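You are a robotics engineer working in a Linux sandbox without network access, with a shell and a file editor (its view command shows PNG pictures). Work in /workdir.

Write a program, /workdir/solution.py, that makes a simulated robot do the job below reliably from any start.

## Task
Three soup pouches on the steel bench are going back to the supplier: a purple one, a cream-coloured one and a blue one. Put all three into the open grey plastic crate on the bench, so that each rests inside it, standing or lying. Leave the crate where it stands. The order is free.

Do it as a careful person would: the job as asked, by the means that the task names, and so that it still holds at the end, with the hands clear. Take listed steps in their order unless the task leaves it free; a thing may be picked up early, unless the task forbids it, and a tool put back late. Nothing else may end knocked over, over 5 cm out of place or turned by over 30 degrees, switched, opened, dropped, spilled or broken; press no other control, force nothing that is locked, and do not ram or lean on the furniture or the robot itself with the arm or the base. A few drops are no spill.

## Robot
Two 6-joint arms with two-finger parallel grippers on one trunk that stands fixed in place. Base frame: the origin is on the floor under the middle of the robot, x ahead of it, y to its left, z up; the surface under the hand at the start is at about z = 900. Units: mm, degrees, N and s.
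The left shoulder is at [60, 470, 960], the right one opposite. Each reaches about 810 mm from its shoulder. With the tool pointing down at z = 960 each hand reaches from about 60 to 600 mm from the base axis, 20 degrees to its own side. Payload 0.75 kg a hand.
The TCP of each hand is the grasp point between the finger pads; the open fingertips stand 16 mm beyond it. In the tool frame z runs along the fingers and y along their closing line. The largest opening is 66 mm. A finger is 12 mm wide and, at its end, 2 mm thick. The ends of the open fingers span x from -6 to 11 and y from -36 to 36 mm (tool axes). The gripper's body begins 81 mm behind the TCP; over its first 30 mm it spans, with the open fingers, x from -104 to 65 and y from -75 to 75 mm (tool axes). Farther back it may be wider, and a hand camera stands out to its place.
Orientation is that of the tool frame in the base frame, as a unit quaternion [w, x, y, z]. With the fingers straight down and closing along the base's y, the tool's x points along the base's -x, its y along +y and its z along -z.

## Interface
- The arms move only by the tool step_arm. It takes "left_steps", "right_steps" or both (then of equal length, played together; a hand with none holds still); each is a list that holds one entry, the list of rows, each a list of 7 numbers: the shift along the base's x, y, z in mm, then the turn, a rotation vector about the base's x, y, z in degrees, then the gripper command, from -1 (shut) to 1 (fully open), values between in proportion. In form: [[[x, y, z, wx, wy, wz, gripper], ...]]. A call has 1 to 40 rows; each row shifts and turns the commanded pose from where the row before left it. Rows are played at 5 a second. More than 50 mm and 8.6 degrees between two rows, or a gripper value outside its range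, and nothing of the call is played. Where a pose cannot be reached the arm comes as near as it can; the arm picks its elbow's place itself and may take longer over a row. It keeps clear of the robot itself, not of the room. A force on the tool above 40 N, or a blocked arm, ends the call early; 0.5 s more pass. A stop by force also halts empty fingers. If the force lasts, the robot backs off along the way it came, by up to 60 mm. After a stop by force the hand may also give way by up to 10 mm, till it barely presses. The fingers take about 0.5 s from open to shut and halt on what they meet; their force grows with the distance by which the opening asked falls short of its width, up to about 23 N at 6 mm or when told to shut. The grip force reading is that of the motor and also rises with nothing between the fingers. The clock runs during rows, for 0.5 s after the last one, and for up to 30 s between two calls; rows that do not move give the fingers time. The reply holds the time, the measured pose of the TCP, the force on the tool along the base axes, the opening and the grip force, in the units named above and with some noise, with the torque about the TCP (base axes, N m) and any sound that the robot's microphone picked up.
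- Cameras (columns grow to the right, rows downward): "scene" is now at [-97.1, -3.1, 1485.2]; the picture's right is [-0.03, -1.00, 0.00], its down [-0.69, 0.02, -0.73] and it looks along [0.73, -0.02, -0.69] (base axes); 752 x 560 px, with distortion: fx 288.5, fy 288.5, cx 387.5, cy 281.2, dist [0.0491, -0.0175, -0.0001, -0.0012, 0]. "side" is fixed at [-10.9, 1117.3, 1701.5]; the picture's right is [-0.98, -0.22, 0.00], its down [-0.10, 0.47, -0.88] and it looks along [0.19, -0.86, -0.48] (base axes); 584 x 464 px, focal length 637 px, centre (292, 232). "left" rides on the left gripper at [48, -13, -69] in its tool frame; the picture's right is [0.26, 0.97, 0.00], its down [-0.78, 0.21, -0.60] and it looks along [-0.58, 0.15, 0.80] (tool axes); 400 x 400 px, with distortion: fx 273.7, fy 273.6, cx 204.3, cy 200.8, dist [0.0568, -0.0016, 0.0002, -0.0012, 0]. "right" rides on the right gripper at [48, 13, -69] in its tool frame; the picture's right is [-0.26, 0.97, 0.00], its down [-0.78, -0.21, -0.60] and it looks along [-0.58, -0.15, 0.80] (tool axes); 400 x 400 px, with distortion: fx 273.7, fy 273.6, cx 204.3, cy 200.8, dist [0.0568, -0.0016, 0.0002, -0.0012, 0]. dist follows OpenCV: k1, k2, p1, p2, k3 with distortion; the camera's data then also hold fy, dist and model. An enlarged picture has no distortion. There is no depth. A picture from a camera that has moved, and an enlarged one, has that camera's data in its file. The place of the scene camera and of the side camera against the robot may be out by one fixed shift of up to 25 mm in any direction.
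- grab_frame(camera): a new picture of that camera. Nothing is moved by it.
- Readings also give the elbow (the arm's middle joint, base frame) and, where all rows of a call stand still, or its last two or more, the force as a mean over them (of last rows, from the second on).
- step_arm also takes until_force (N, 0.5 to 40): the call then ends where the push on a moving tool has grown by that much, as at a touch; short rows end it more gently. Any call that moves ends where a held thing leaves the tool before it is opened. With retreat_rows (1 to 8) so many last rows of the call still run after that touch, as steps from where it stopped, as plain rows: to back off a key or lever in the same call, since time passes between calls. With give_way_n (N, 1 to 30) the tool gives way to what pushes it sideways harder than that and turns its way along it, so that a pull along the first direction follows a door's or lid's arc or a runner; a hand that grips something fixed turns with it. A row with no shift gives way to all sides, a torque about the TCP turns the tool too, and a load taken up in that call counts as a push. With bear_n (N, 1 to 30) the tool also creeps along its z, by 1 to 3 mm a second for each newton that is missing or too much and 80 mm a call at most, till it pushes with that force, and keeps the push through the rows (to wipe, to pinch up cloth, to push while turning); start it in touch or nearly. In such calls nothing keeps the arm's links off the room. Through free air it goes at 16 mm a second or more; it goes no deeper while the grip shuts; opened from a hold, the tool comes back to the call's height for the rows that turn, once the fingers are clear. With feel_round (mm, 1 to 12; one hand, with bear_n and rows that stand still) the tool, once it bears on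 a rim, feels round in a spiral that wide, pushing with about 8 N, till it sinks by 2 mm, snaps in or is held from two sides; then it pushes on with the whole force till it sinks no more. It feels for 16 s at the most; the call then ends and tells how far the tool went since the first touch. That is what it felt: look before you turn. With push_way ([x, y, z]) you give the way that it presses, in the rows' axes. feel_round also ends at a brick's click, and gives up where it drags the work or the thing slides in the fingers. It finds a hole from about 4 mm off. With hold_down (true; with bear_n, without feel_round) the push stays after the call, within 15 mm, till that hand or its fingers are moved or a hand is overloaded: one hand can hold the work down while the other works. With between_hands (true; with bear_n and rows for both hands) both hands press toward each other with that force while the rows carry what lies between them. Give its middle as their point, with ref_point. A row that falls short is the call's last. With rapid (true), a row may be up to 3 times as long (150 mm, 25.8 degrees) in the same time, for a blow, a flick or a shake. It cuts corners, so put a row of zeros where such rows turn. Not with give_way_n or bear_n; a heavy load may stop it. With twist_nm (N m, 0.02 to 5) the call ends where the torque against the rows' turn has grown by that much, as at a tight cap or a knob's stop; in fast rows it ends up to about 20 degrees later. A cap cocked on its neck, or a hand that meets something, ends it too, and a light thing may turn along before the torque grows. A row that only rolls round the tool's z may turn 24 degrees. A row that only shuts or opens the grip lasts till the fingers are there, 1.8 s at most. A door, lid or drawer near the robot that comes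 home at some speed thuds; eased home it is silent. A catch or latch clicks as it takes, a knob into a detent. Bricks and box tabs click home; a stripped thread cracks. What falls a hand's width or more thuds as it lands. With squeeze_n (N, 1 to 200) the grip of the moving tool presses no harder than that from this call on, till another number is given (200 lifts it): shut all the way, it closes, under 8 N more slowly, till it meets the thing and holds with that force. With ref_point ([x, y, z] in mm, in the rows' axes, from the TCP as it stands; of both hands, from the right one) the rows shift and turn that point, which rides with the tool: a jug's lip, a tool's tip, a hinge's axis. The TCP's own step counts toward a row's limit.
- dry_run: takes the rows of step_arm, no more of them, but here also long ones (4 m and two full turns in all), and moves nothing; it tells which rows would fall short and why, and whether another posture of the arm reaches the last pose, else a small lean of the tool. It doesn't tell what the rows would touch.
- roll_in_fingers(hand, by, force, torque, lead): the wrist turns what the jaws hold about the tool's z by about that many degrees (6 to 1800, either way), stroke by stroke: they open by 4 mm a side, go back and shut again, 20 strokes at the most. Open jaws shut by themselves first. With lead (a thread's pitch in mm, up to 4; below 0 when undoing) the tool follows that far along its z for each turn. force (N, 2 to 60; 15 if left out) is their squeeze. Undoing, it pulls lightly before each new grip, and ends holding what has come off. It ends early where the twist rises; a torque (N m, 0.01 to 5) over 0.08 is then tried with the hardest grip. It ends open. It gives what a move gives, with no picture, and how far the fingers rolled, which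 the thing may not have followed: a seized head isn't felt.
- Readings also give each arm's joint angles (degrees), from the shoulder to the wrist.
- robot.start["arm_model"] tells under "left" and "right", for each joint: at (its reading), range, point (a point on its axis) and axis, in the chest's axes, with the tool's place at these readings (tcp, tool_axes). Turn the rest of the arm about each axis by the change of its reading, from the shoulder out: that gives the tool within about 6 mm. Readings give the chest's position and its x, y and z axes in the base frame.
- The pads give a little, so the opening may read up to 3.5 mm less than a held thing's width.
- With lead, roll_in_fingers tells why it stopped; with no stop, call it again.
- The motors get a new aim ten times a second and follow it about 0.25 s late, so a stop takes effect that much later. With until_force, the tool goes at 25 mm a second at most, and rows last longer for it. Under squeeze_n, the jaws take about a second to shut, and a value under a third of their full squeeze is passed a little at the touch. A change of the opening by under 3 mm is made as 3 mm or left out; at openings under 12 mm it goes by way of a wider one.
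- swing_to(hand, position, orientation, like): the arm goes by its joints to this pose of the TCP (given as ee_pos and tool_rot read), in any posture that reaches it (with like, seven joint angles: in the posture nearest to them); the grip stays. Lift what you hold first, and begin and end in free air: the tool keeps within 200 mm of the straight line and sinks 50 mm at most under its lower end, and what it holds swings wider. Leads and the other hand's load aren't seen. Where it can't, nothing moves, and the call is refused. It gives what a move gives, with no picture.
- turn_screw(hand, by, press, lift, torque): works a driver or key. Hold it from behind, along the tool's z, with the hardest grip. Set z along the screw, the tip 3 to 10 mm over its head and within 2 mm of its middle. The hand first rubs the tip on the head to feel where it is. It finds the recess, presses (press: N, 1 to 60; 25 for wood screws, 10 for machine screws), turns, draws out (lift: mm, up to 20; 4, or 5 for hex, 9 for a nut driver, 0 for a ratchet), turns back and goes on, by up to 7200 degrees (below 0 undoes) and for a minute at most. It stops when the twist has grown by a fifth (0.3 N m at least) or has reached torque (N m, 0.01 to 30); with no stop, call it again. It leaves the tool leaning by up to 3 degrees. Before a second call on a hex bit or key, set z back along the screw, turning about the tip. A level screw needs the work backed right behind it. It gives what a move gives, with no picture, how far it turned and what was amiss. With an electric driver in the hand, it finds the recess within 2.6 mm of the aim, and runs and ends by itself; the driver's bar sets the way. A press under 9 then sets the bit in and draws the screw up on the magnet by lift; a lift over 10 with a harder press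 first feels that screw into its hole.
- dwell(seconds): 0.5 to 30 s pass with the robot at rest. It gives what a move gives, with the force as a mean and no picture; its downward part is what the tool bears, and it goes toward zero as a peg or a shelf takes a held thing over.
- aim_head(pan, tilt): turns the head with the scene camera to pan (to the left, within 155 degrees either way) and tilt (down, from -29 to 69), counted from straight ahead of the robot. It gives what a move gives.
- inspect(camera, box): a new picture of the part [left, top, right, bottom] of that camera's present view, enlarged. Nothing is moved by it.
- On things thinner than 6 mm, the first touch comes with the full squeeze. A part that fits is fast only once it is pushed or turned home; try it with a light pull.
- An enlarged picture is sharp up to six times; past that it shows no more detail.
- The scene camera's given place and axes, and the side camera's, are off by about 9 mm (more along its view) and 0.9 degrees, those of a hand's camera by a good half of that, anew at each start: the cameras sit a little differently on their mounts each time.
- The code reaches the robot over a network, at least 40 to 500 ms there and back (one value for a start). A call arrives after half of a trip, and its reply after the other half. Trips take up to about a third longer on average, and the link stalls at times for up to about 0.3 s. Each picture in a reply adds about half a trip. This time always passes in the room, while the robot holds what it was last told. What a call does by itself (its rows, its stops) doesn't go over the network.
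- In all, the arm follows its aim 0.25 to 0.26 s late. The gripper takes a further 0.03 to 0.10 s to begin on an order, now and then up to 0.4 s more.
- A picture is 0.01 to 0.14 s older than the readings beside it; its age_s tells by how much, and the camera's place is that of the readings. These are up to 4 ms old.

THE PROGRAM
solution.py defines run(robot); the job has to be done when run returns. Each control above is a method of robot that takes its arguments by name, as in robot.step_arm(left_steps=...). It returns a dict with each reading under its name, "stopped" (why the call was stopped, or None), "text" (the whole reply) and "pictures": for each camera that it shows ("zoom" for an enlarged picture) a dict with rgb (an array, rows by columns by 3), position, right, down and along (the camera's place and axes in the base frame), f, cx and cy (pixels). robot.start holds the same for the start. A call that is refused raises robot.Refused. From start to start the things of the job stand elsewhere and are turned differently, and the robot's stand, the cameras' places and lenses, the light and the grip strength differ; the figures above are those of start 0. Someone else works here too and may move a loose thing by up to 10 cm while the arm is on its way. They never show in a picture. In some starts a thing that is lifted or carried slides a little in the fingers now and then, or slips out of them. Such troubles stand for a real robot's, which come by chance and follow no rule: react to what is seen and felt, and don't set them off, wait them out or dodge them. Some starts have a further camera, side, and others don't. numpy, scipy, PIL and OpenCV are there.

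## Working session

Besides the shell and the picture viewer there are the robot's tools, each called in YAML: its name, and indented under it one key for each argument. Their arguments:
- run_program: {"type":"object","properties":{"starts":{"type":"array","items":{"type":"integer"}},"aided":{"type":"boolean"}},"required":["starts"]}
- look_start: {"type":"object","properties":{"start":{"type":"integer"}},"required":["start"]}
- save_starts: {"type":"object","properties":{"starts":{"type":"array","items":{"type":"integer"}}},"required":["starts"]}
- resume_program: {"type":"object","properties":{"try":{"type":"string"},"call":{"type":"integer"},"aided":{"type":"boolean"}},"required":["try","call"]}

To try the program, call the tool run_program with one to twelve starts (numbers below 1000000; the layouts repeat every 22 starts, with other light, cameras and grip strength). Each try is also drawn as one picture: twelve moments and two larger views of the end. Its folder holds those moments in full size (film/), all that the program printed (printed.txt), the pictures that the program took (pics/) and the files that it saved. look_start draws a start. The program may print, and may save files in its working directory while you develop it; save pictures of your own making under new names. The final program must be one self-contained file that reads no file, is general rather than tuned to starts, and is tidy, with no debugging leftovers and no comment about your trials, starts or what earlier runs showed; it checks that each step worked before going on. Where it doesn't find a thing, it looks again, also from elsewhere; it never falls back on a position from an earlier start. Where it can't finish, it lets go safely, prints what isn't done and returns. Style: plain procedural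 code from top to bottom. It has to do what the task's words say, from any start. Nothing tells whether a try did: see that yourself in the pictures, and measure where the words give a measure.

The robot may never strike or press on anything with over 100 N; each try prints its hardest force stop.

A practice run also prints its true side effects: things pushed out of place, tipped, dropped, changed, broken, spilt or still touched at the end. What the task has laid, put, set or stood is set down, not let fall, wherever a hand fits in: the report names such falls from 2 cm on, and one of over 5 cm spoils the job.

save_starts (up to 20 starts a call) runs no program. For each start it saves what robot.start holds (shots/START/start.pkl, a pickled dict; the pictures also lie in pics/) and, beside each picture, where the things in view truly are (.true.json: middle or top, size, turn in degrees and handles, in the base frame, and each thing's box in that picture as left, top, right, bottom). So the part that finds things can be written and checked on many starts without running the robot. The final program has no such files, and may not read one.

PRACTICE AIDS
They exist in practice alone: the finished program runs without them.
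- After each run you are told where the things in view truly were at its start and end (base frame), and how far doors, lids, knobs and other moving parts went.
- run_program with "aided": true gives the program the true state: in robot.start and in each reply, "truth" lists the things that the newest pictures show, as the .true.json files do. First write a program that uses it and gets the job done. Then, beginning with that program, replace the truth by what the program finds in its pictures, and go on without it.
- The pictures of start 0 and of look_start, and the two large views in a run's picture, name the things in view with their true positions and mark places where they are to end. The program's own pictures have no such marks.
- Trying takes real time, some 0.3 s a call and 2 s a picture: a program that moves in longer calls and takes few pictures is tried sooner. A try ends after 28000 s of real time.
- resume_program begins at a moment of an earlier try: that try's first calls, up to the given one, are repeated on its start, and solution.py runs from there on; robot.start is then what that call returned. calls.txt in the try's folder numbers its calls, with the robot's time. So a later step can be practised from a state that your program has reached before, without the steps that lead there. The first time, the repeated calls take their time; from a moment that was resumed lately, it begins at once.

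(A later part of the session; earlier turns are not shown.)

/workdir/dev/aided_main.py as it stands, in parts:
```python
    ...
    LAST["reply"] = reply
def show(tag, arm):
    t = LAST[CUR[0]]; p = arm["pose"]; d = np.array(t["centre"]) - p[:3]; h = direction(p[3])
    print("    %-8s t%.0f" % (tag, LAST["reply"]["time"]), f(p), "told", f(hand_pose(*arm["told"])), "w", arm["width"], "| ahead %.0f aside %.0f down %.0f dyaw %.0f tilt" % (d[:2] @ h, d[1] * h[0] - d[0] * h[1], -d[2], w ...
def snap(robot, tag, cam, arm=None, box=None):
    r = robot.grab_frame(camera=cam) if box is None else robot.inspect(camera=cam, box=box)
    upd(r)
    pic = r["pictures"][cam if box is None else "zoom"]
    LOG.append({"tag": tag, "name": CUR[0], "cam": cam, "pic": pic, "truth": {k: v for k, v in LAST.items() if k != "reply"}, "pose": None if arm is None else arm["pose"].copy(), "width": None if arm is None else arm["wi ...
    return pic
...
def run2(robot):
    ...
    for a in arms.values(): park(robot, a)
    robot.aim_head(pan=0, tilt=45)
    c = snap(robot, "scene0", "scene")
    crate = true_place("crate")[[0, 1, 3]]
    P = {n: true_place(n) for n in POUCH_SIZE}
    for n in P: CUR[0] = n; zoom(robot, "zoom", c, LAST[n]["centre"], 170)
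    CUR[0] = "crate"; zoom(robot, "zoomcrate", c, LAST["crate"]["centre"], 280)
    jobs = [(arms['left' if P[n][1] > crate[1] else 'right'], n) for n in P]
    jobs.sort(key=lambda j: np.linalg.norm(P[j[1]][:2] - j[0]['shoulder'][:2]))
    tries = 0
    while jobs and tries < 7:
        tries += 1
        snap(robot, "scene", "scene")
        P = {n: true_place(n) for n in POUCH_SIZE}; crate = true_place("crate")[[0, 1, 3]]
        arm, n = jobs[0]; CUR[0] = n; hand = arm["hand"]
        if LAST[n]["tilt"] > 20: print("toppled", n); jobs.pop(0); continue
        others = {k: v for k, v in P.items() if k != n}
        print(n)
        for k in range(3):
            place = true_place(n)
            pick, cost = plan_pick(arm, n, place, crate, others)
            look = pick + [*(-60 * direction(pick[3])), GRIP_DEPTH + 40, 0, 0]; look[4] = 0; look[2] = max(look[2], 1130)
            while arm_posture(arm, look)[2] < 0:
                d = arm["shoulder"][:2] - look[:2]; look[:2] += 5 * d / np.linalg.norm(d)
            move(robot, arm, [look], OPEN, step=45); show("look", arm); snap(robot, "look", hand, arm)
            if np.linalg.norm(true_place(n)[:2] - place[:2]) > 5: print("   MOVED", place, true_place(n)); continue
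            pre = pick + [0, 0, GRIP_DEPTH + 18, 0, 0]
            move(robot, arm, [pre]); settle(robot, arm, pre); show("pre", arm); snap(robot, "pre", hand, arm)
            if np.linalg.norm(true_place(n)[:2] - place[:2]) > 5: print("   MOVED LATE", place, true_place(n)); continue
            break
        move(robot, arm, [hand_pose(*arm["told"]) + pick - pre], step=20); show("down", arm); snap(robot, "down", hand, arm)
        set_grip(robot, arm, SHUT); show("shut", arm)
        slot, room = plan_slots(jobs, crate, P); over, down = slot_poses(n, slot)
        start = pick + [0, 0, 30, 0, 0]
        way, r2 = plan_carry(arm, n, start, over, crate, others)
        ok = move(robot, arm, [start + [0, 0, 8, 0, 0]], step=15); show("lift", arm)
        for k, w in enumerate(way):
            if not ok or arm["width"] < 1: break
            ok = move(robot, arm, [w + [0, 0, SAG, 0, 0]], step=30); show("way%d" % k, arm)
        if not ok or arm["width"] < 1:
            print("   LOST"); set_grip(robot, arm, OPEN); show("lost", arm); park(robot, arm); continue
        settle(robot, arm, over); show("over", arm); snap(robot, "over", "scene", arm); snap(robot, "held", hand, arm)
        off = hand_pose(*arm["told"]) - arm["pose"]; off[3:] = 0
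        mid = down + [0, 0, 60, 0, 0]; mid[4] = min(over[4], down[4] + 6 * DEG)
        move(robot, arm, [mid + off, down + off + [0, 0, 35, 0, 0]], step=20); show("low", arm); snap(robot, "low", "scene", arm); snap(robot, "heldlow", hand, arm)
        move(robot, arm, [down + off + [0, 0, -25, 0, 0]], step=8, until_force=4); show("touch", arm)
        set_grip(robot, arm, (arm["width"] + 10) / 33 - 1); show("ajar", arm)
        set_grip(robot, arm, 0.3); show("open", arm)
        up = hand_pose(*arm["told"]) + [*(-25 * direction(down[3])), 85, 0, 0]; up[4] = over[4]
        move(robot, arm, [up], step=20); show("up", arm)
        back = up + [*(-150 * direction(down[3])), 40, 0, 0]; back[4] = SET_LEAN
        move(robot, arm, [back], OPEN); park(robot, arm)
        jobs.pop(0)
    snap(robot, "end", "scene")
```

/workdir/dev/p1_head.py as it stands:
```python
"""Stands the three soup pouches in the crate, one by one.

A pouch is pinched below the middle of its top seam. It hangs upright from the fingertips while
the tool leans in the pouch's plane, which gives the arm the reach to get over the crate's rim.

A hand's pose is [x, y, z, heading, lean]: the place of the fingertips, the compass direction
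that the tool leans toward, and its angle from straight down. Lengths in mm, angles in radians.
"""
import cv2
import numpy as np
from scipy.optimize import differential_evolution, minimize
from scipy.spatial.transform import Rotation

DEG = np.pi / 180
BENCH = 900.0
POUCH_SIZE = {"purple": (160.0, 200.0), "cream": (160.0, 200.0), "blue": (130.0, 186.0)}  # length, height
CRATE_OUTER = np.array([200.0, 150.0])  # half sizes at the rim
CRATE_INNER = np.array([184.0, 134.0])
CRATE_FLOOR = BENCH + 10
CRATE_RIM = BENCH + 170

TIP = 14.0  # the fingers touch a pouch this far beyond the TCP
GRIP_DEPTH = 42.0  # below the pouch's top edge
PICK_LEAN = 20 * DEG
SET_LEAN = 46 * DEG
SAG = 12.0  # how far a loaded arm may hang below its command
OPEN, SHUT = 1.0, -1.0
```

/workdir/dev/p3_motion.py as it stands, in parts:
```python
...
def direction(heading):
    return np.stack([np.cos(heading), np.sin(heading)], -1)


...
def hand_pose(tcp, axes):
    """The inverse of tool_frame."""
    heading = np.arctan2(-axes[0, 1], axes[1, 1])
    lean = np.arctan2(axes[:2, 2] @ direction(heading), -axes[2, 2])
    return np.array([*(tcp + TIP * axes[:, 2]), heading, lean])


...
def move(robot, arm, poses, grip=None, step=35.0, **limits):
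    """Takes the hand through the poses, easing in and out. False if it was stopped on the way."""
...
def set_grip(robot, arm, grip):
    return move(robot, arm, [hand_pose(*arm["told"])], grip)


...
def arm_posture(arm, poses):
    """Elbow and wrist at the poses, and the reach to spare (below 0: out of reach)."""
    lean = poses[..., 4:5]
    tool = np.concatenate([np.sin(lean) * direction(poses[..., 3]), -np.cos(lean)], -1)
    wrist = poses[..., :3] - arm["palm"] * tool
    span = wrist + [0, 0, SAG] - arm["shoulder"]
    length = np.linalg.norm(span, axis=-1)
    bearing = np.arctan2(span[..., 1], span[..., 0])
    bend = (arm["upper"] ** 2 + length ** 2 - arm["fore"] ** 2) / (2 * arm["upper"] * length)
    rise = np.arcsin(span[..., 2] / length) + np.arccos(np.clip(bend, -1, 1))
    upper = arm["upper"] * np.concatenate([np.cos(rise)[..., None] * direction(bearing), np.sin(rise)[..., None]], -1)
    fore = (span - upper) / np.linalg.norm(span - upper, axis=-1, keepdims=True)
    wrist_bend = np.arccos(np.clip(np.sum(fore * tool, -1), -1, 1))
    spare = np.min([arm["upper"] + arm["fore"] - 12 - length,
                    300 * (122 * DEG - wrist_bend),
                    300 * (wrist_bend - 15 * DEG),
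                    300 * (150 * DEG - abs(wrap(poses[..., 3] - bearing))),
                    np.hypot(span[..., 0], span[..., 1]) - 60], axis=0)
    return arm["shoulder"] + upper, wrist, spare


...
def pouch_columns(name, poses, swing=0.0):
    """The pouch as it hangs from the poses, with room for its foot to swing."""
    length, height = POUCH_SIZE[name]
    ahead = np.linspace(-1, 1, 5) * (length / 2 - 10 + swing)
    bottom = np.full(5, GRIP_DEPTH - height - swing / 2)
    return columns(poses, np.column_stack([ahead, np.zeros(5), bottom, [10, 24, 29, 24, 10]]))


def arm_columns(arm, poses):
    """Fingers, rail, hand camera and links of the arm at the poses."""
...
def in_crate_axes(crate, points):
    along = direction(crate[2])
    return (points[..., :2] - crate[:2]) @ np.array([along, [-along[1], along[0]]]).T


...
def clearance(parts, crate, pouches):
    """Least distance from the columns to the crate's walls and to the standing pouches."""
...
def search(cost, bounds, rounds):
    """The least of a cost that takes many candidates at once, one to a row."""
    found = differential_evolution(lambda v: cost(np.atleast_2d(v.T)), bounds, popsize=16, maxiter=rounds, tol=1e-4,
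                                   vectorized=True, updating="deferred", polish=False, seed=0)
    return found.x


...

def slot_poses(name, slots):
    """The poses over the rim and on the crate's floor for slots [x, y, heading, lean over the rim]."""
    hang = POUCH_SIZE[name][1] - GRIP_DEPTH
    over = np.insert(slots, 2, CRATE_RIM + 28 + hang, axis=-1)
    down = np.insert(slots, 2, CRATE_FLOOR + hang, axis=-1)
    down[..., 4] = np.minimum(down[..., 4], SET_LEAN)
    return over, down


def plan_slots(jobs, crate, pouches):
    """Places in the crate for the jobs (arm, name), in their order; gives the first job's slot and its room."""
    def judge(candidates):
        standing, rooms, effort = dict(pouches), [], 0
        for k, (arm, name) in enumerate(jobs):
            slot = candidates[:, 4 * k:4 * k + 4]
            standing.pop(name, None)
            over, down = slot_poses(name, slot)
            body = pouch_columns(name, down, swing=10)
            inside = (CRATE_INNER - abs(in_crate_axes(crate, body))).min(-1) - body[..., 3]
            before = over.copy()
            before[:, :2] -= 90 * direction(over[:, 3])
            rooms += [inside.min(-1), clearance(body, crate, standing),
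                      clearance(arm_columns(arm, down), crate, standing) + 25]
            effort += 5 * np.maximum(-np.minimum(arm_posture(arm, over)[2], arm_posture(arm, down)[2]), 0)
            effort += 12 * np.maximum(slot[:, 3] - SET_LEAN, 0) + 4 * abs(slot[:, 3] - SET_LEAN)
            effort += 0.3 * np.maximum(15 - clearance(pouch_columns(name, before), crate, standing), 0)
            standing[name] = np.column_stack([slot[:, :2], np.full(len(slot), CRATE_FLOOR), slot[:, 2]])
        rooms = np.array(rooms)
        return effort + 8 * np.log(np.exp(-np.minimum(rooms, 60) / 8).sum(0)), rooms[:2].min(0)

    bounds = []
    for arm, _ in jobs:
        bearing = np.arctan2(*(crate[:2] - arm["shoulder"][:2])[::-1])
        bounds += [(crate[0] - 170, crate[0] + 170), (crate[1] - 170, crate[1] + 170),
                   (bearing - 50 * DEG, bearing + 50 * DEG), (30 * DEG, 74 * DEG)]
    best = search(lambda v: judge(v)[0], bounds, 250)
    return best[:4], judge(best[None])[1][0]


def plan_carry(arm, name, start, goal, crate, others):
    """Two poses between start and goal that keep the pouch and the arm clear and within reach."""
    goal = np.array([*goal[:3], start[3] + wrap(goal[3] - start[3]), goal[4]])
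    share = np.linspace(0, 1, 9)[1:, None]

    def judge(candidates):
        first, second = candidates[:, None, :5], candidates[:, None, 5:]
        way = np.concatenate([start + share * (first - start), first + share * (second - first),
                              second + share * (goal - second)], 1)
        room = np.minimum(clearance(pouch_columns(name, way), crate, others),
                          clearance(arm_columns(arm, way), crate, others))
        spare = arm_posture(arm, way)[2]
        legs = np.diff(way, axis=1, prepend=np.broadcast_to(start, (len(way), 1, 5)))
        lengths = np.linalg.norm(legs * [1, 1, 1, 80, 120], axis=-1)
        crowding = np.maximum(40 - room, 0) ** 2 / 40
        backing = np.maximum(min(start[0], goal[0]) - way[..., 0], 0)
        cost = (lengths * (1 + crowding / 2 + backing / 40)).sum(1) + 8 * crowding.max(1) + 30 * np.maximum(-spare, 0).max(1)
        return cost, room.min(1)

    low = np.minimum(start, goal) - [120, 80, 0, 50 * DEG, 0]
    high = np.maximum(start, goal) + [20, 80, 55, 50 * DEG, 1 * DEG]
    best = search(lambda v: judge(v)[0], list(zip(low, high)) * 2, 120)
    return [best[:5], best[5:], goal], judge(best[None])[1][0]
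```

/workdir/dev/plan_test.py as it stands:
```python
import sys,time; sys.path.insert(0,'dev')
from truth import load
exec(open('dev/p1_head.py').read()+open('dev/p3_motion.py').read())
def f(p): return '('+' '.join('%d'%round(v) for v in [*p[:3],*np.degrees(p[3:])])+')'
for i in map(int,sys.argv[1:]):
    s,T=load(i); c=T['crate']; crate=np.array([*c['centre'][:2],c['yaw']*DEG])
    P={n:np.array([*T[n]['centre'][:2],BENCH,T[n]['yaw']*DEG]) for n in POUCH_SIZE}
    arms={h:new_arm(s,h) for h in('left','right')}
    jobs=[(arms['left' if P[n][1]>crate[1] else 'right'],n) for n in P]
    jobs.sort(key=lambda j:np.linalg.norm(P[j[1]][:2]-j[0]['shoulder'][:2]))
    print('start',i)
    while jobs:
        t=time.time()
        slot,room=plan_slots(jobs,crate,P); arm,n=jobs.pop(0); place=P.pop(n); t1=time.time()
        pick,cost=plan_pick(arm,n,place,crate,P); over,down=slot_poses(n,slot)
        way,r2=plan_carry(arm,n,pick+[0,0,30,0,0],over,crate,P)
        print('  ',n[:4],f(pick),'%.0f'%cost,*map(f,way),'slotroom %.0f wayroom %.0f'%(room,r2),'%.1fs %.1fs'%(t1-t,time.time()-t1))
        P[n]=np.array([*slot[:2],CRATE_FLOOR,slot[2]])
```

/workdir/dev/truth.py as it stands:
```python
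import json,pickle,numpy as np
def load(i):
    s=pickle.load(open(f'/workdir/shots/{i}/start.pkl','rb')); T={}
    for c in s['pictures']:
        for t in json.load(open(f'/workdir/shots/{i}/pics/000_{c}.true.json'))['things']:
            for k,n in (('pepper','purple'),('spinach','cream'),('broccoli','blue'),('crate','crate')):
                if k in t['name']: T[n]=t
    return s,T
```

```bash
cd /workdir; for d in 006_start4 006_start10; do cat runs/$d/printed.txt | cut -c1-170 | head -38; done
```

```text
blue
    look     t18 (283 398 1133 -44 0) told (285 398 1130 -44 0) w 66.0 | ahead 62 aside 1 down 140 dyaw -0 tilt 0 [900.0, 1086.0] Fz -3.0
    pre      t23 (328 356 1104 -44 19) told (328 355 1110 -44 20) w 66.0 | ahead 1 aside 0 down 111 dyaw -0 tilt 0 [900.0, 1086.0] Fz -9.1
    down     t25 (329 355 1047 -44 19) told (328 355 1050 -44 20) w 66.0 | ahead -1 aside -0 down 54 dyaw -0 tilt 0 [900.0, 1086.0] Fz 7.2
    shut     t28 (329 356 1047 -44 19) told (328 355 1050 -44 20) w 12.5 | ahead -2 aside -4 down 53 dyaw 0 tilt 2 [900.0, 1088.0] Fz 3.5
    lift     t36 (326 356 1074 -44 19) told (328 356 1082 -44 20) w 12.5 | ahead -1 aside -4 down 53 dyaw -1 tilt 2 [926.0, 1115.0] Fz -12.9
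    way0     t41 (350 221 1288 -27 41) told (350 222 1293 -27 42) w 12.2 | ahead -1 aside -13 down 56 dyaw -2 tilt 5 [1134.0, 1331.0] Fz -23.1
    way1     t44 (360 132 1294 -36 48) told (359 132 1302 -36 50) w 12.2 | ahead 6 aside -14 down 54 dyaw -2 tilt 12 [1136.0, 1345.0] Fz -19.5
    way2     t50 (389 -133 1234 -64 72) told (386 -129 1254 -64 74) w 11.7 | ahead 10 aside -9 down 50 dyaw -0 tilt 13 [1078.0, 1289.0] Fz -18.9
    over     t53 (388 -130 1239 -64 71) told (381 -120 1269 -64 74) w 11.7 | ahead 9 aside -9 down 51 dyaw -1 tilt 12 [1083.0, 1293.0] Fz -18.5
    low      t59 (381 -119 1105 -64 45) told (380 -119 1119 -64 46) w 11.7 | ahead -15 aside -12 down 54 dyaw -2 tilt 14 [944.0, 1158.0] Fz -5.3
      STOP stopped in row 3 (left hand): the force on the tool changed by as much as was asked; the commanded pose now li
    touch    t62 (380 -118 1103 -64 44) told (380 -118 1103 -64 44) w 11.7 | ahead -15 aside -12 down 54 dyaw -2 tilt 15 [942.0, 1156.0] Fz -18.7
    ajar     t63 (380 -120 1111 -64 45) told (380 -118 1103 -64 44) w 21.7 | ahead -61 aside -10 down 106 dyaw 0 tilt 0 [912.0, 1098.0] Fz -12.7
    open     t65 (380 -122 1101 -64 45) told (380 -118 1103 -64 44) w 42.6 | ahead -64 aside -9 down 96 dyaw 0 tilt 0 [912.0, 1098.0] Fz 9.3
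    up       t70 (371 -106 1176 -64 73) told (369 -96 1188 -64 74) w 42.6 | ahead -45 aside -9 down 171 dyaw 0 tilt 0 [912.0, 1098.0] Fz 7.1
cream
    look     t87 (333 -446 1141 -3 0) told (335 -444 1140 -3 0) w 66.0 | ahead 62 aside 2 down 141 dyaw -0 tilt 0 [900.0, 1100.0] Fz -9.7
    pre      t92 (394 -447 1118 -3 18) told (390 -446 1129 -3 20) w 66.0 | ahead 1 aside 0 down 118 dyaw -0 tilt 0 [900.0, 1100.0] Fz -7.8
    down     t95 (393 -447 1061 -3 18) told (390 -446 1069 -3 20) w 66.0 | ahead 2 aside -0 down 61 dyaw -0 tilt 0 [900.0, 1100.0] Fz 6.1
    shut     t97 (392 -447 1061 -3 19) told (390 -446 1069 -3 20) w 12.5 | ahead 2 aside -4 down 61 dyaw 4 tilt 0 [900.0, 1100.0] Fz 5.8
    lift     t103 (393 -447 1091 -3 19) told (395 -447 1096 -3 20) w 12.3 | ahead 2 aside -5 down 61 dyaw 4 tilt 1 [929.0, 1131.0] Fz -14.4
    way0     t107 (420 -423 1259 7 30) told (418 -421 1264 7 31) w 12.2 | ahead 4 aside -4 down 64 dyaw 2 tilt 2 [1092.0, 1298.0] Fz -22.9
    way1     t109 (425 -380 1285 13 34) told (423 -379 1290 13 35) w 12.2 | ahead 8 aside -4 down 63 dyaw 2 tilt 5 [1114.0, 1329.0] Fz -22.9
    way2     t113 (446 -227 1262 36 45) told (443 -225 1268 36 46) w 12.1 | ahead 11 aside -4 down 67 dyaw 2 tilt 5 [1088.0, 1302.0] Fz -5.2
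    over     t116 (443 -225 1252 36 43) told (433 -229 1274 36 46) w 12.1 | ahead 9 aside -4 down 67 dyaw 2 tilt 4 [1080.0, 1290.0] Fz -13.3
    low      t121 (437 -230 1106 36 43) told (433 -230 1125 36 46) w 11.1 | ahead 2 aside -3 down 72 dyaw 3 tilt 3 [929.0, 1138.0] Fz 3.3
      STOP stopped in row 7 (right hand): the force on the tool changed by as much as was asked; the commanded pose now l
    touch    t124 (436 -231 1085 36 44) told (436 -231 1085 36 44) w 11.1 | ahead 4 aside -1 down 72 dyaw 3 tilt 2 [911.0, 1115.0] Fz 7.5
    ajar     t126 (436 -231 1083 36 45) told (436 -231 1085 36 44) w 21.2 | ahead 3 aside -2 down 71 dyaw 3 tilt 0 [912.0, 1112.0] Fz 4.2
    open     t128 (436 -231 1082 36 45) told (436 -231 1085 36 44) w 43.2 | ahead 2 aside -3 down 70 dyaw 3 tilt 0 [912.0, 1112.0] Fz 3.7
    up       t130 (418 -243 1162 36 46) told (416 -245 1170 36 46) w 43.2 | ahead 24 aside -4 down 150 dyaw 3 tilt 0 [912.0, 1112.0] Fz -8.1
purple
    look     t146 (356 155 1153 -17 2) told (356 156 1140 -17 0) w 65.7 | ahead 68 aside -5 down 153 dyaw -0 tilt 0 [900.0, 1100.0] Fz -17.9
    pre      t150 (419 129 1118 -17 20) told (417 137 1120 -17 20) w 65.7 | ahead 0 aside 2 down 118 dyaw 0 tilt 0 [900.0, 1100.0] Fz 12.2
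    down     t152 (416 133 1058 -18 20) told (417 137 1060 -17 20) w 65.7 | ahead 4 aside -1 down 58 dyaw 1 tilt 0 [900.0, 1100.0] Fz 7.0
    shut     t155 (417 134 1059 -17 20) told (417 137 1060 -17 20) w 13.3 | ahead 4 aside -7 down 58 dyaw 1 tilt 3 [900.0, 1103.0] Fz -0.6
    lift     t161 (420 130 1102 -17 21) told (420 131 1096 -17 20) w 13.1 | ahead 5 aside -7 down 58 dyaw 0 tilt 3 [942.0, 1145.0] Fz -17.8
cream
    look     t13 (268 -403 1142 -8 1) told (270 -402 1140 -8 0) w 66.0 | ahead 61 aside 1 down 142 dyaw -0 tilt 0 [900.0, 1100.0] Fz 7.1
    pre      t15 (330 -409 1115 -8 19) told (329 -410 1118 -8 20) w 66.0 | ahead -1 aside -1 down 115 dyaw -0 tilt 0 [900.0, 1100.0] Fz 8.8
    down     t17 (329 -409 1055 -8 19) told (329 -410 1058 -8 20) w 66.0 | ahead 0 aside -1 down 55 dyaw 0 tilt 0 [900.0, 1100.0] Fz 7.7
    shut     t19 (329 -409 1055 -8 20) told (329 -410 1058 -8 20) w 13.4 | ahead 1 aside -2 down 55 dyaw 0 tilt 0 [900.0, 1101.0] Fz 0.2
    lift     t27 (326 -410 1090 -8 19) told (329 -410 1096 -8 20) w 13.4 | ahead -0 aside -2 down 55 dyaw -0 tilt 1 [935.0, 1136.0] Fz -14.6
    way0     t31 (376 -302 1272 6 31) told (377 -305 1276 6 32) w 13.4 | ahead 7 aside 1 down 57 dyaw -1 tilt 7 [1106.0, 1325.0] Fz -24.2
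    way1     t33 (393 -231 1281 12 35) told (394 -232 1287 12 36) w 13.4 | ahead 7 aside 1 down 57 dyaw -1 tilt 7 [1114.0, 1333.0] Fz -25.1
    way2     t35 (413 -150 1258 19 40) told (412 -151 1268 19 41) w 13.4 | ahead 8 aside 1 down 58 dyaw -1 tilt 7 [1090.0, 1310.0] Fz -23.6
    over     t35 (413 -150 1258 19 40) told (412 -151 1268 19 41) w 13.4 | ahead 8 aside 1 down 58 dyaw -1 tilt 7 [1090.0, 1310.0] Fz -23.6
    low      t38 (413 -146 1090 19 39) told (412 -153 1113 19 41) w 13.4 | ahead 7 aside -0 down 58 dyaw -0 tilt 6 [924.0, 1140.0] Fz 1.5
      STOP stopped in row 7 (right hand): the force on the tool changed by as much as was asked; the commanded pose now l
    touch    t41 (412 -150 1070 19 40) told (412 -150 1070 19 40) w 13.2 | ahead 2 aside 1 down 58 dyaw -0 tilt 0 [912.0, 1112.0] Fz -7.9
    ajar     t44 (411 -150 1070 19 40) told (412 -150 1070 19 40) w 23.3 | ahead 3 aside -1 down 58 dyaw -0 tilt 0 [912.0, 1112.0] Fz -2.9
    open     t45 (411 -149 1070 19 40) told (412 -150 1070 19 40) w 43.3 | ahead 2 aside -1 down 58 dyaw 0 tilt 0 [912.0, 1112.0] Fz -1.6
    up       t48 (393 -154 1143 19 40) told (388 -158 1155 19 41) w 43.3 | ahead 21 aside -3 down 131 dyaw -0 tilt 0 [912.0, 1112.0] Fz -9.1
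blue
    look     t62 (392 437 1130 -52 0) told (393 436 1130 -52 0) w 66.0 | ahead 61 aside 1 down 137 dyaw -0 tilt 0 [900.0, 1086.0] Fz -11.5
    pre      t66 (429 389 1105 -53 19) told (427 389 1116 -52 20) w 66.0 | ahead 0 aside 1 down 112 dyaw 1 tilt 0 [900.0, 1086.0] Fz -10.1
    down     t68 (429 389 1048 -52 19) told (427 389 1056 -52 20) w 66.0 | ahead 1 aside 1 down 55 dyaw 0 tilt 0 [900.0, 1086.0] Fz 6.9
    shut     t70 (428 389 1048 -52 19) told (427 389 1056 -52 20) w 12.3 | ahead 1 aside -1 down 55 dyaw 0 tilt 0 [900.0, 1086.0] Fz 3.3
    lift     t77 (429 390 1073 -52 19) told (430 389 1082 -52 20) w 12.3 | ahead 1 aside -2 down 55 dyaw -1 tilt 1 [925.0, 1112.0] Fz -14.5
    way0     t81 (454 313 1289 -38 36) told (451 312 1293 -38 37) w 12.1 | ahead 3 aside -0 down 59 dyaw -3 tilt 7 [1129.0, 1330.0] Fz -29.1
    way1     t84 (458 164 1295 -49 47) told (454 166 1302 -49 48) w 12.1 | ahead 4 aside 2 down 60 dyaw -3 tilt 9 [1133.0, 1337.0] Fz 11.3
    way2     t88 (458 3 1240 -62 56) told (453 3 1254 -63 59) w 12.1 | ahead 5 aside 4 down 59 dyaw -3 tilt 10 [1078.0, 1285.0] Fz -21.9
    over     t91 (448 6 1255 -63 57) told (444 10 1270 -63 59) w 12.1 | ahead 4 aside 4 down 59 dyaw -2 tilt 10 [1093.0, 1299.0] Fz -24.9
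    low      t95 (450 9 1092 -63 45) told (449 8 1104 -63 46) w 12.1 | ahead -7 aside 5 down 59 dyaw -1 tilt 3 [937.0, 1130.0] Fz -14.2
      STOP stopped in row 3 (left hand): the force on the tool changed by as much as was asked; the commanded pose now li
    touch    t97 (450 9 1090 -63 45) told (450 9 1090 -63 45) w 12.1 | ahead -7 aside 5 down 59 dyaw -1 tilt 3 [935.0, 1128.0] Fz -5.7
    ajar     t98 (450 8 1093 -63 45) told (450 9 1090 -63 45) w 22.0 | ahead -19 aside 1 down 88 dyaw -3 tilt 0 [912.0, 1098.0] Fz -9.7
    open     t100 (449 8 1094 -63 45) told (450 9 1090 -63 45) w 42.9 | ahead -20 aside 2 down 89 dyaw -3 tilt 0 [912.0, 1098.0] Fz -6.3
    up       t103 (444 24 1167 -63 58) told (439 31 1175 -63 59) w 42.9 | ahead -3 aside -1 down 162 dyaw -3 tilt 0 [912.0, 1098.0] Fz 9.3
purple
    look     t119 (336 216 1153 8 1) told (337 215 1140 8 0) w 66.0 | ahead 61 aside -1 down 153 dyaw -0 tilt 0 [900.0, 1100.0] Fz -15.3
    pre      t122 (395 222 1118 8 20) told (393 227 1116 8 20) w 66.0 | ahead 1 aside 1 down 118 dyaw 0 tilt 0 [900.0, 1100.0] Fz 11.9
    down     t124 (394 224 1059 8 20) told (393 227 1056 8 20) w 66.0 | ahead 2 aside -1 down 59 dyaw 0 tilt 0 [900.0, 1100.0] Fz 7.6
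    shut     t126 (393 224 1059 8 20) told (393 227 1056 8 20) w 14.5 | ahead 2 aside 6 down 58 dyaw -1 tilt 2 [899.0, 1102.0] Fz 1.4
    lift     t132 (394 223 1102 8 21) told (396 223 1096 8 20) w 14.5 | ahead 3 aside 5 down 58 dyaw -1 tilt 2 [943.0, 1145.0] Fz -15.2
```

```bash
cd /workdir; cat > dev/logm.py <<'EOF'
import sys,pickle,cv2,numpy as np
out,cols,w,tags=sys.argv[1],int(sys.argv[2]),int(sys.argv[3]),sys.argv[4].split(',')
ims=[]
for d in sys.argv[5:]:
    for e in pickle.load(open(f'runs/{d}/log.pkl','rb')):
        if e['tag'] in tags:
            im=e['pic']['rgb'][:,:,::-1]
            if e['cam']=='scene' and e['tag'] in('over','low'): im=im[60:420,200:560]
            s=w/max(im.shape[:2]); im=cv2.resize(im,None,fx=s,fy=s,interpolation=cv2.INTER_AREA if s<1 else cv2.INTER_CUBIC)
            c=np.zeros((w,w,3),np.uint8); c[:im.shape[0],:im.shape[1]]=im[:w,:w]
            cv2.putText(c,d[4:]+' '+e['tag']+' '+str(e['name']),(4,14),0,0.45,(0,255,255),1); ims.append(c)
while len(ims)%cols: ims.append(np.zeros_like(ims[0]))
cv2.imwrite(out,np.vstack([np.hstack(ims[i:i+cols]) for i in range(0,len(ims),cols)]))
EOF
python3 dev/logm.py dev/a.png 5 300 look,pre,down,over,held 006_start4 006_start10; python3 - <<'EOF'
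import cv2
im=cv2.imread('/workdir/dev/a.png'); cv2.imwrite('/workdir/dev/a.png',im[:1200])
EOF
```

```text
(no output)
```

View /workdir/dev/a.png

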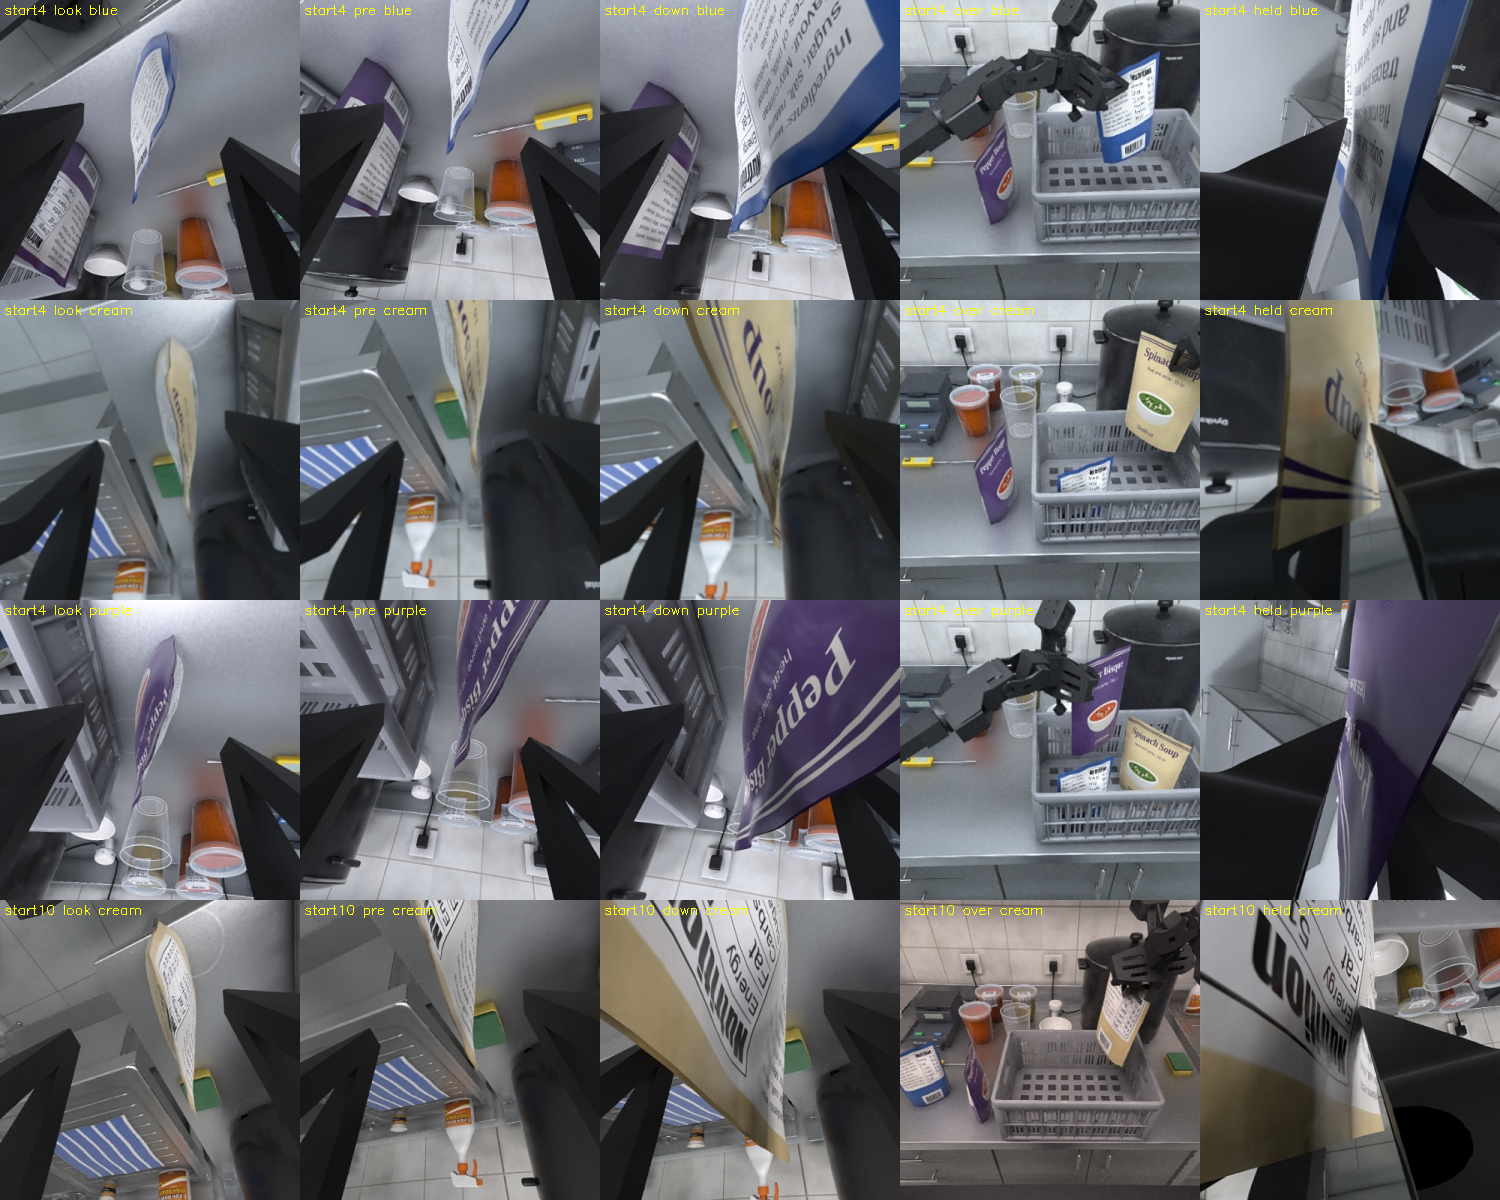

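```bash
cd /workdir; python3 - <<'EOF'
import re
s=open('dev/p3_motion.py').read()
s=s.replace('arm["upper"] + arm["fore"] - 12 - length','arm["upper"] + arm["fore"] - STRETCH_LEFT - length')
a=s.index('def slot_poses'); b=s.index('def plan_carry')
s=s[:a]+'''def slot_poses(name, slots):
    """The poses over the rim and on the crate's floor for slots [x, y, heading, lean, x and y of the way in]."""
    hang = POUCH_SIZE[name][1] - GRIP_DEPTH
    down = np.insert(slots[..., :4], 2, CRATE_FLOOR + hang, axis=-1)
    over = np.insert(slots[..., :4], 2, CRATE_RIM + RIM_MARGIN + hang, axis=-1)
    over[..., :2] -= slots[..., 4:]
    down[..., 4] = np.minimum(down[..., 4] - 6 * DEG, SET_LEAN)
    return over, down


def plan_slots(jobs, crate, pouches):
    """Places in the crate for the jobs (arm, name), in their order; gives the first job's slot and its room."""
    def judge(candidates):
        standing, rooms, effort = dict(pouches), [], 0
        for k, (arm, name) in enumerate(jobs):
            slot = candidates[:, 6 * k:6 * k + 6]
            standing.pop(name, None)
            over, down = slot_poses(name, slot)
            for pose in (over, down):
                body = pouch_columns(name, pose, swing=8)
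                body[..., 2] = CRATE_FLOOR
                inside = (CRATE_INNER - abs(in_crate_axes(crate, body))).min(-1) - body[..., 3]
                rooms.append(np.minimum(inside.min(-1), clearance(body, crate, standing)))
                effort += 5 * np.maximum(-arm_posture(arm, pose)[2], 0)
            rooms.append(clearance(arm_columns(arm, down), crate, standing) + 25)
            effort += 25 * np.maximum(slot[:, 3] - 58 * DEG, 0) + 4 * abs(slot[:, 3] - 50 * DEG)
            effort += 0.04 * np.hypot(slot[:, 4], slot[:, 5])
            standing[name] = np.column_stack([slot[:, :2], np.full(len(slot), CRATE_FLOOR), slot[:, 2]])
        rooms = np.array(rooms)
        return effort + 8 * np.log(np.exp(-np.minimum(rooms, 60) / 8).sum(0)), rooms[:2].min(0)

    bounds = []
    for arm, _ in jobs:
        bearing = np.arctan2(*(crate[:2] - arm["shoulder"][:2])[::-1])
        bounds += [(crate[0] - 170, crate[0] + 170), (crate[1] - 170, crate[1] + 170),
                   (bearing - 50 * DEG, bearing + 50 * DEG), (36 * DEG, 76 * DEG), (-100, 100), (-100, 100)]
    best = search(lambda v: judge(v)[0], bounds, 400)
    return best[:6], judge(best[None])[1][0]


'''+s[b:]
s=s.replace('popsize=16','popsize=10')
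open('dev/p3_motion.py','w').write(s)
s=open('dev/p1_head.py').read()
s=s.replace('CRATE_FLOOR = BENCH + 10','CRATE_FLOOR = BENCH + 12').replace('GRIP_DEPTH = 42.0  # below the pouch\'s top edge','GRIP_DEPTH = 38.0  # below the pouch\'s top edge\nGRIP_AHEAD = 6.0  # beyond its middle, as the near corners of leaning fingertips touch first')
s=s.replace('SET_LEAN = 46 * DEG','SET_LEAN = 48 * DEG\nRIM_MARGIN = 26.0\nSTRETCH_LEFT = 32.0  # an arm that is straighter reads its own friction as a large force')
open('dev/p1_head.py','w').write(s)
s=open('dev/plan_test.py').read()
s=s.replace("jobs.sort(key=lambda j:np.linalg.norm(P[j[1]][:2]-j[0]['shoulder'][:2]))","jobs.sort(key=lambda j:(j[0]['hand']=='right',np.linalg.norm(P[j[1]][:2]-j[0]['shoulder'][:2])))")
s=s.replace("*map(f,way),","f(way[-1]),f(down),'spare %.0f'%arm_posture(arm,over)[2],")
open('dev/plan_test.py','w').write(s)
EOF
(python3 dev/plan_test.py 1 3 4 6 8 9 > dev/o1.txt &  python3 dev/plan_test.py 11 13 14 17 19 10 > dev/o2.txt; wait); cat dev/o1.txt dev/o2.txt
```

```text
start 1
   blue (447 321 1048 -7 20) 4 (360 -45 1244 -68 61) (363 -93 1060 -68 48) spare 0 slotroom 45 wayroom 39 4.3s 3.0s
   purp (354 166 1062 9 20) 14 (455 -44 1258 -56 75) (455 -44 1074 -56 48) spare 0 slotroom 46 wayroom 39 2.1s 2.9s
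   crea (372 -485 1062 -70 20) 18 (430 -215 1258 12 47) (430 -215 1074 12 41) spare 21 slotroom 46 wayroom 39 0.2s 2.6s
start 3
   purp (409 298 1062 39 20) 17 (351 -85 1258 -72 71) (351 -114 1074 -72 48) spare 2 slotroom 31 wayroom 40 3.9s 2.6s
   blue (466 454 1048 -86 20) 22 (424 -50 1244 -46 70) (425 -51 1060 -46 48) spare 0 slotroom 33 wayroom 34 2.0s 2.3s
   crea (414 -448 1062 79 20) 20 (536 -136 1258 27 61) (536 -136 1074 27 48) spare 0 slotroom 40 wayroom 39 0.3s 2.6s
start 4
   blue (328 356 1048 -44 20) 5 (402 -59 1244 -39 71) (463 -61 1060 -39 48) spare 0 slotroom 36 wayroom 39 4.0s 2.8s
   purp (420 131 1062 -17 20) 7 (376 -98 1258 -69 76) (377 -101 1074 -69 48) spare -0 slotroom 31 wayroom 30 2.3s 2.7s
   crea (395 -447 1062 -3 20) 2 (444 -248 1258 24 47) (444 -248 1074 24 41) spare 35 slotroom 52 wayroom 39 0.2s 1.9s
start 6
   blue (344 486 1048 -85 20) 23 (438 -16 1244 -32 68) (465 -20 1060 -32 48) spare 0 slotroom 36 wayroom 39 4.4s 2.4s
   purp (402 267 1062 -31 20) 0 (370 -60 1258 -73 69) (371 -64 1074 -73 48) spare 0 slotroom 34 wayroom 34 2.3s 2.8s
   crea (415 -370 1062 -30 20) 12 (523 -125 1258 13 64) (552 -118 1074 13 48) spare 0 slotroom 37 wayroom 37 0.4s 2.8s
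start 8
   blue (410 394 1048 -96 20) 22 (432 9 1244 -30 63) (461 -1 1060 -30 48) spare 0 slotroom 32 wayroom 39 4.0s 2.4s
   purp (381 185 1062 -6 20) 9 (367 -36 1258 -69 63) (368 -38 1074 -69 48) spare 0 slotroom 31 wayroom 31 2.0s 2.4s
   crea (557 -352 1062 2 25) 6 (552 -95 1258 14 73) (552 -95 1074 14 48) spare 0 slotroom 40 wayroom 39 0.5s 2.4s
start 9
   blue (394 471 1048 -72 20) 19 (316 -80 1244 -72 63) (309 -126 1060 -72 48) spare 0 slotroom 37 wayroom 39 4.1s 2.2s
   purp (385 175 1062 -22 20) 5 (375 -55 1258 -36 72) (374 -55 1074 -36 48) spare 0 slotroom 32 wayroom 31 2.1s 2.4s
   crea (384 -382 1062 -33 20) 13 (516 -114 1258 64 66) (517 -104 1074 64 48) spare 0 slotroom 47 wayroom 39 0.3s 2.3s
start 11
   purp (368 219 1062 -117 20) 20 (404 -47 1258 -40 71) (479 -40 1074 -40 48) spare 0 slotroom 29 wayroom 39 4.2s 3.0s
   blue (515 394 1048 3 20) 3 (377 -51 1244 -56 63) (377 -51 1060 -56 48) spare 0 slotroom 30 wayroom 30 2.2s 2.9s
   crea (442 -344 1062 87 20) 18 (450 -153 1258 13 51) (450 -153 1074 13 45) spare 0 slotroom 32 wayroom 31 0.2s 2.6s
start 13
   blue (366 295 1048 -54 20) 6 (466 13 1244 -40 64) (528 2 1060 -40 48) spare 0 slotroom 40 wayroom 37 3.9s 2.7s
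   purp (380 180 1062 0 20) 22 (433 -31 1258 -74 74) (433 -31 1074 -74 48) spare 0 slotroom 37 wayroom 32 2.0s 2.1s
   crea (451 -475 1062 -67 20) 17 (482 -182 1258 16 50) (482 -182 1074 16 44) spare 0 slotroom 49 wayroom 39 0.2s 2.7s
start 14
   blue (428 399 1048 -57 20) 12 (299 -78 1244 -69 61) (300 -81 1060 -69 48) spare 1 slotroom 30 wayroom 39 3.9s 2.3s
   purp (364 194 1062 -127 20) 22 (411 -60 1258 -37 76) (461 -52 1074 -37 48) spare 0 slotroom 37 wayroom 39 2.0s 2.3s
   crea (399 -391 1062 -37 20) 13 (412 -162 1258 16 47) (412 -162 1074 16 41) spare 11 slotroom 34 wayroom 35 0.2s 2.4s
start 17
   blue (383 379 1048 52 20) 18 (376 -48 1244 -57 63) (379 -71 1060 -57 48) spare 2 slotroom 35 wayroom 39 4.0s 2.5s
   purp (438 265 1062 2 20) 8 (457 -13 1258 -26 76) (460 -14 1074 -26 48) spare 0 slotroom 30 wayroom 31 2.0s 2.4s
   crea (411 -451 1062 -39 20) 11 (524 -117 1258 24 62) (524 -117 1074 24 48) spare 0 slotroom 33 wayroom 33 0.4s 2.5s
start 19
   blue (390 513 1048 12 20) 1 (343 88 1244 -94 48) (336 94 1060 -94 42) spare 1 slotroom 30 wayroom 40 4.2s 2.5s
   purp (501 358 1062 -98 40) 36 (488 121 1258 -19 58) (519 125 1074 -19 48) spare 0 slotroom 42 wayroom 38 2.2s 2.4s
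   crea (338 -276 1062 115 20) 21 (433 14 1258 23 75) (433 14 1074 23 48) spare -0 slotroom 42 wayroom 39 0.4s 2.8s
start 10
   blue (430 389 1048 -52 20) 10 (359 -17 1244 -76 58) (353 -47 1060 -76 48) spare 0 slotroom 44 wayroom 39 4.0s 2.5s
   purp (396 223 1062 8 20) 12 (431 26 1258 -42 60) (431 26 1074 -42 48) spare 0 slotroom 43 wayroom 39 2.0s 2.3s
   crea (329 -410 1062 -8 20) 5 (423 -158 1258 21 50) (423 -158 1074 21 44) spare 18 slotroom 40 wayroom 39 0.2s 2.0s
```

```bash
cd /workdir; python3 - <<'EOF'
s=open('dev/aided_main.py').read()
s=s.replace('''"Fz", LAST["reply"][arm["hand"] + "_force"][2])''','''"phi %.0f" % phi(arm), "F %.0f" % np.linalg.norm(LAST["reply"][arm["hand"] + "_force"]))''')
s=s.replace('def show(','''def phi(arm):
    t = LAST[CUR[0]]; return t["tilt"]
def show(''')
s=s.replace('''t["tilt"], t["foot_top_z"], "phi %.0f" % phi(arm),''','''t["tilt"], t["foot_top_z"][0],''')
s=s.replace("jobs.sort(key=lambda j: np.linalg.norm(P[j[1]][:2] - j[0]['shoulder'][:2]))","jobs.sort(key=lambda j: (j[0]['hand'] == 'right', np.linalg.norm(P[j[1]][:2] - j[0]['shoulder'][:2])))")
s=s.replace("            look = pick + [*(-60","            pick[:2] += GRIP_AHEAD * direction(pick[3])\n            look = pick + [*(-66")
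a=s.index('        mid = down + [0, 0, 60'); b=s.index('        set_grip(robot, arm, (arm["width"] + 10)')
s=s[:a]+'''        off[:] = 0
        mid = (over + down) / 2 + [0, 0, 10, 0, 0]; mid[:2] = 0.7 * over[:2] + 0.3 * down[:2]
        move(robot, arm, [mid + [0, 0, SAG, 0, 0], down + [0, 0, 35 + SAG, 0, 0]], step=20); show("low", arm); snap(robot, "low", "scene", arm)
        trail = []
        for k in range(10):
            z = arm["pose"][2]
            ok = move(robot, arm, [hand_pose(*arm["told"]) + [0, 0, -8, 0, 0]], step=12)
            trail.append("%.1f/%.0f/%.0f" % (z - arm["pose"][2], LAST[n]["foot_top_z"][0], LAST["reply"][hand + "_force"][2]))
            if not ok or (z - arm["pose"][2] < 3 and LAST[n]["foot_top_z"][0] < 914): break
        print("      steps", *trail); show("touch", arm)
        move(robot, arm, [hand_pose(*arm["told"]) + [0, 0, 5, 0, 0]])
'''+s[b:]
s=s.replace('''up[4] = over[4]\n''','''up[4] = max(down[4], over[4] - 12 * DEG)\n''')
s=s.replace('''snap(robot, "down", hand, arm)''','''snap(robot, "down", hand, arm) if n == "cream" else None''').replace('''; snap(robot, "held", hand, arm)''','')
s=s.replace('''        snap(robot, "scene", "scene")\n''','''        if tries > 1: snap(robot, "scene", "scene")\n''')
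open('dev/aided_main.py','w').write(s)
EOF
cat dev/p1_head.py dev/p3_motion.py dev/aided_main.py > solution.py
```

```text
(no output)
```

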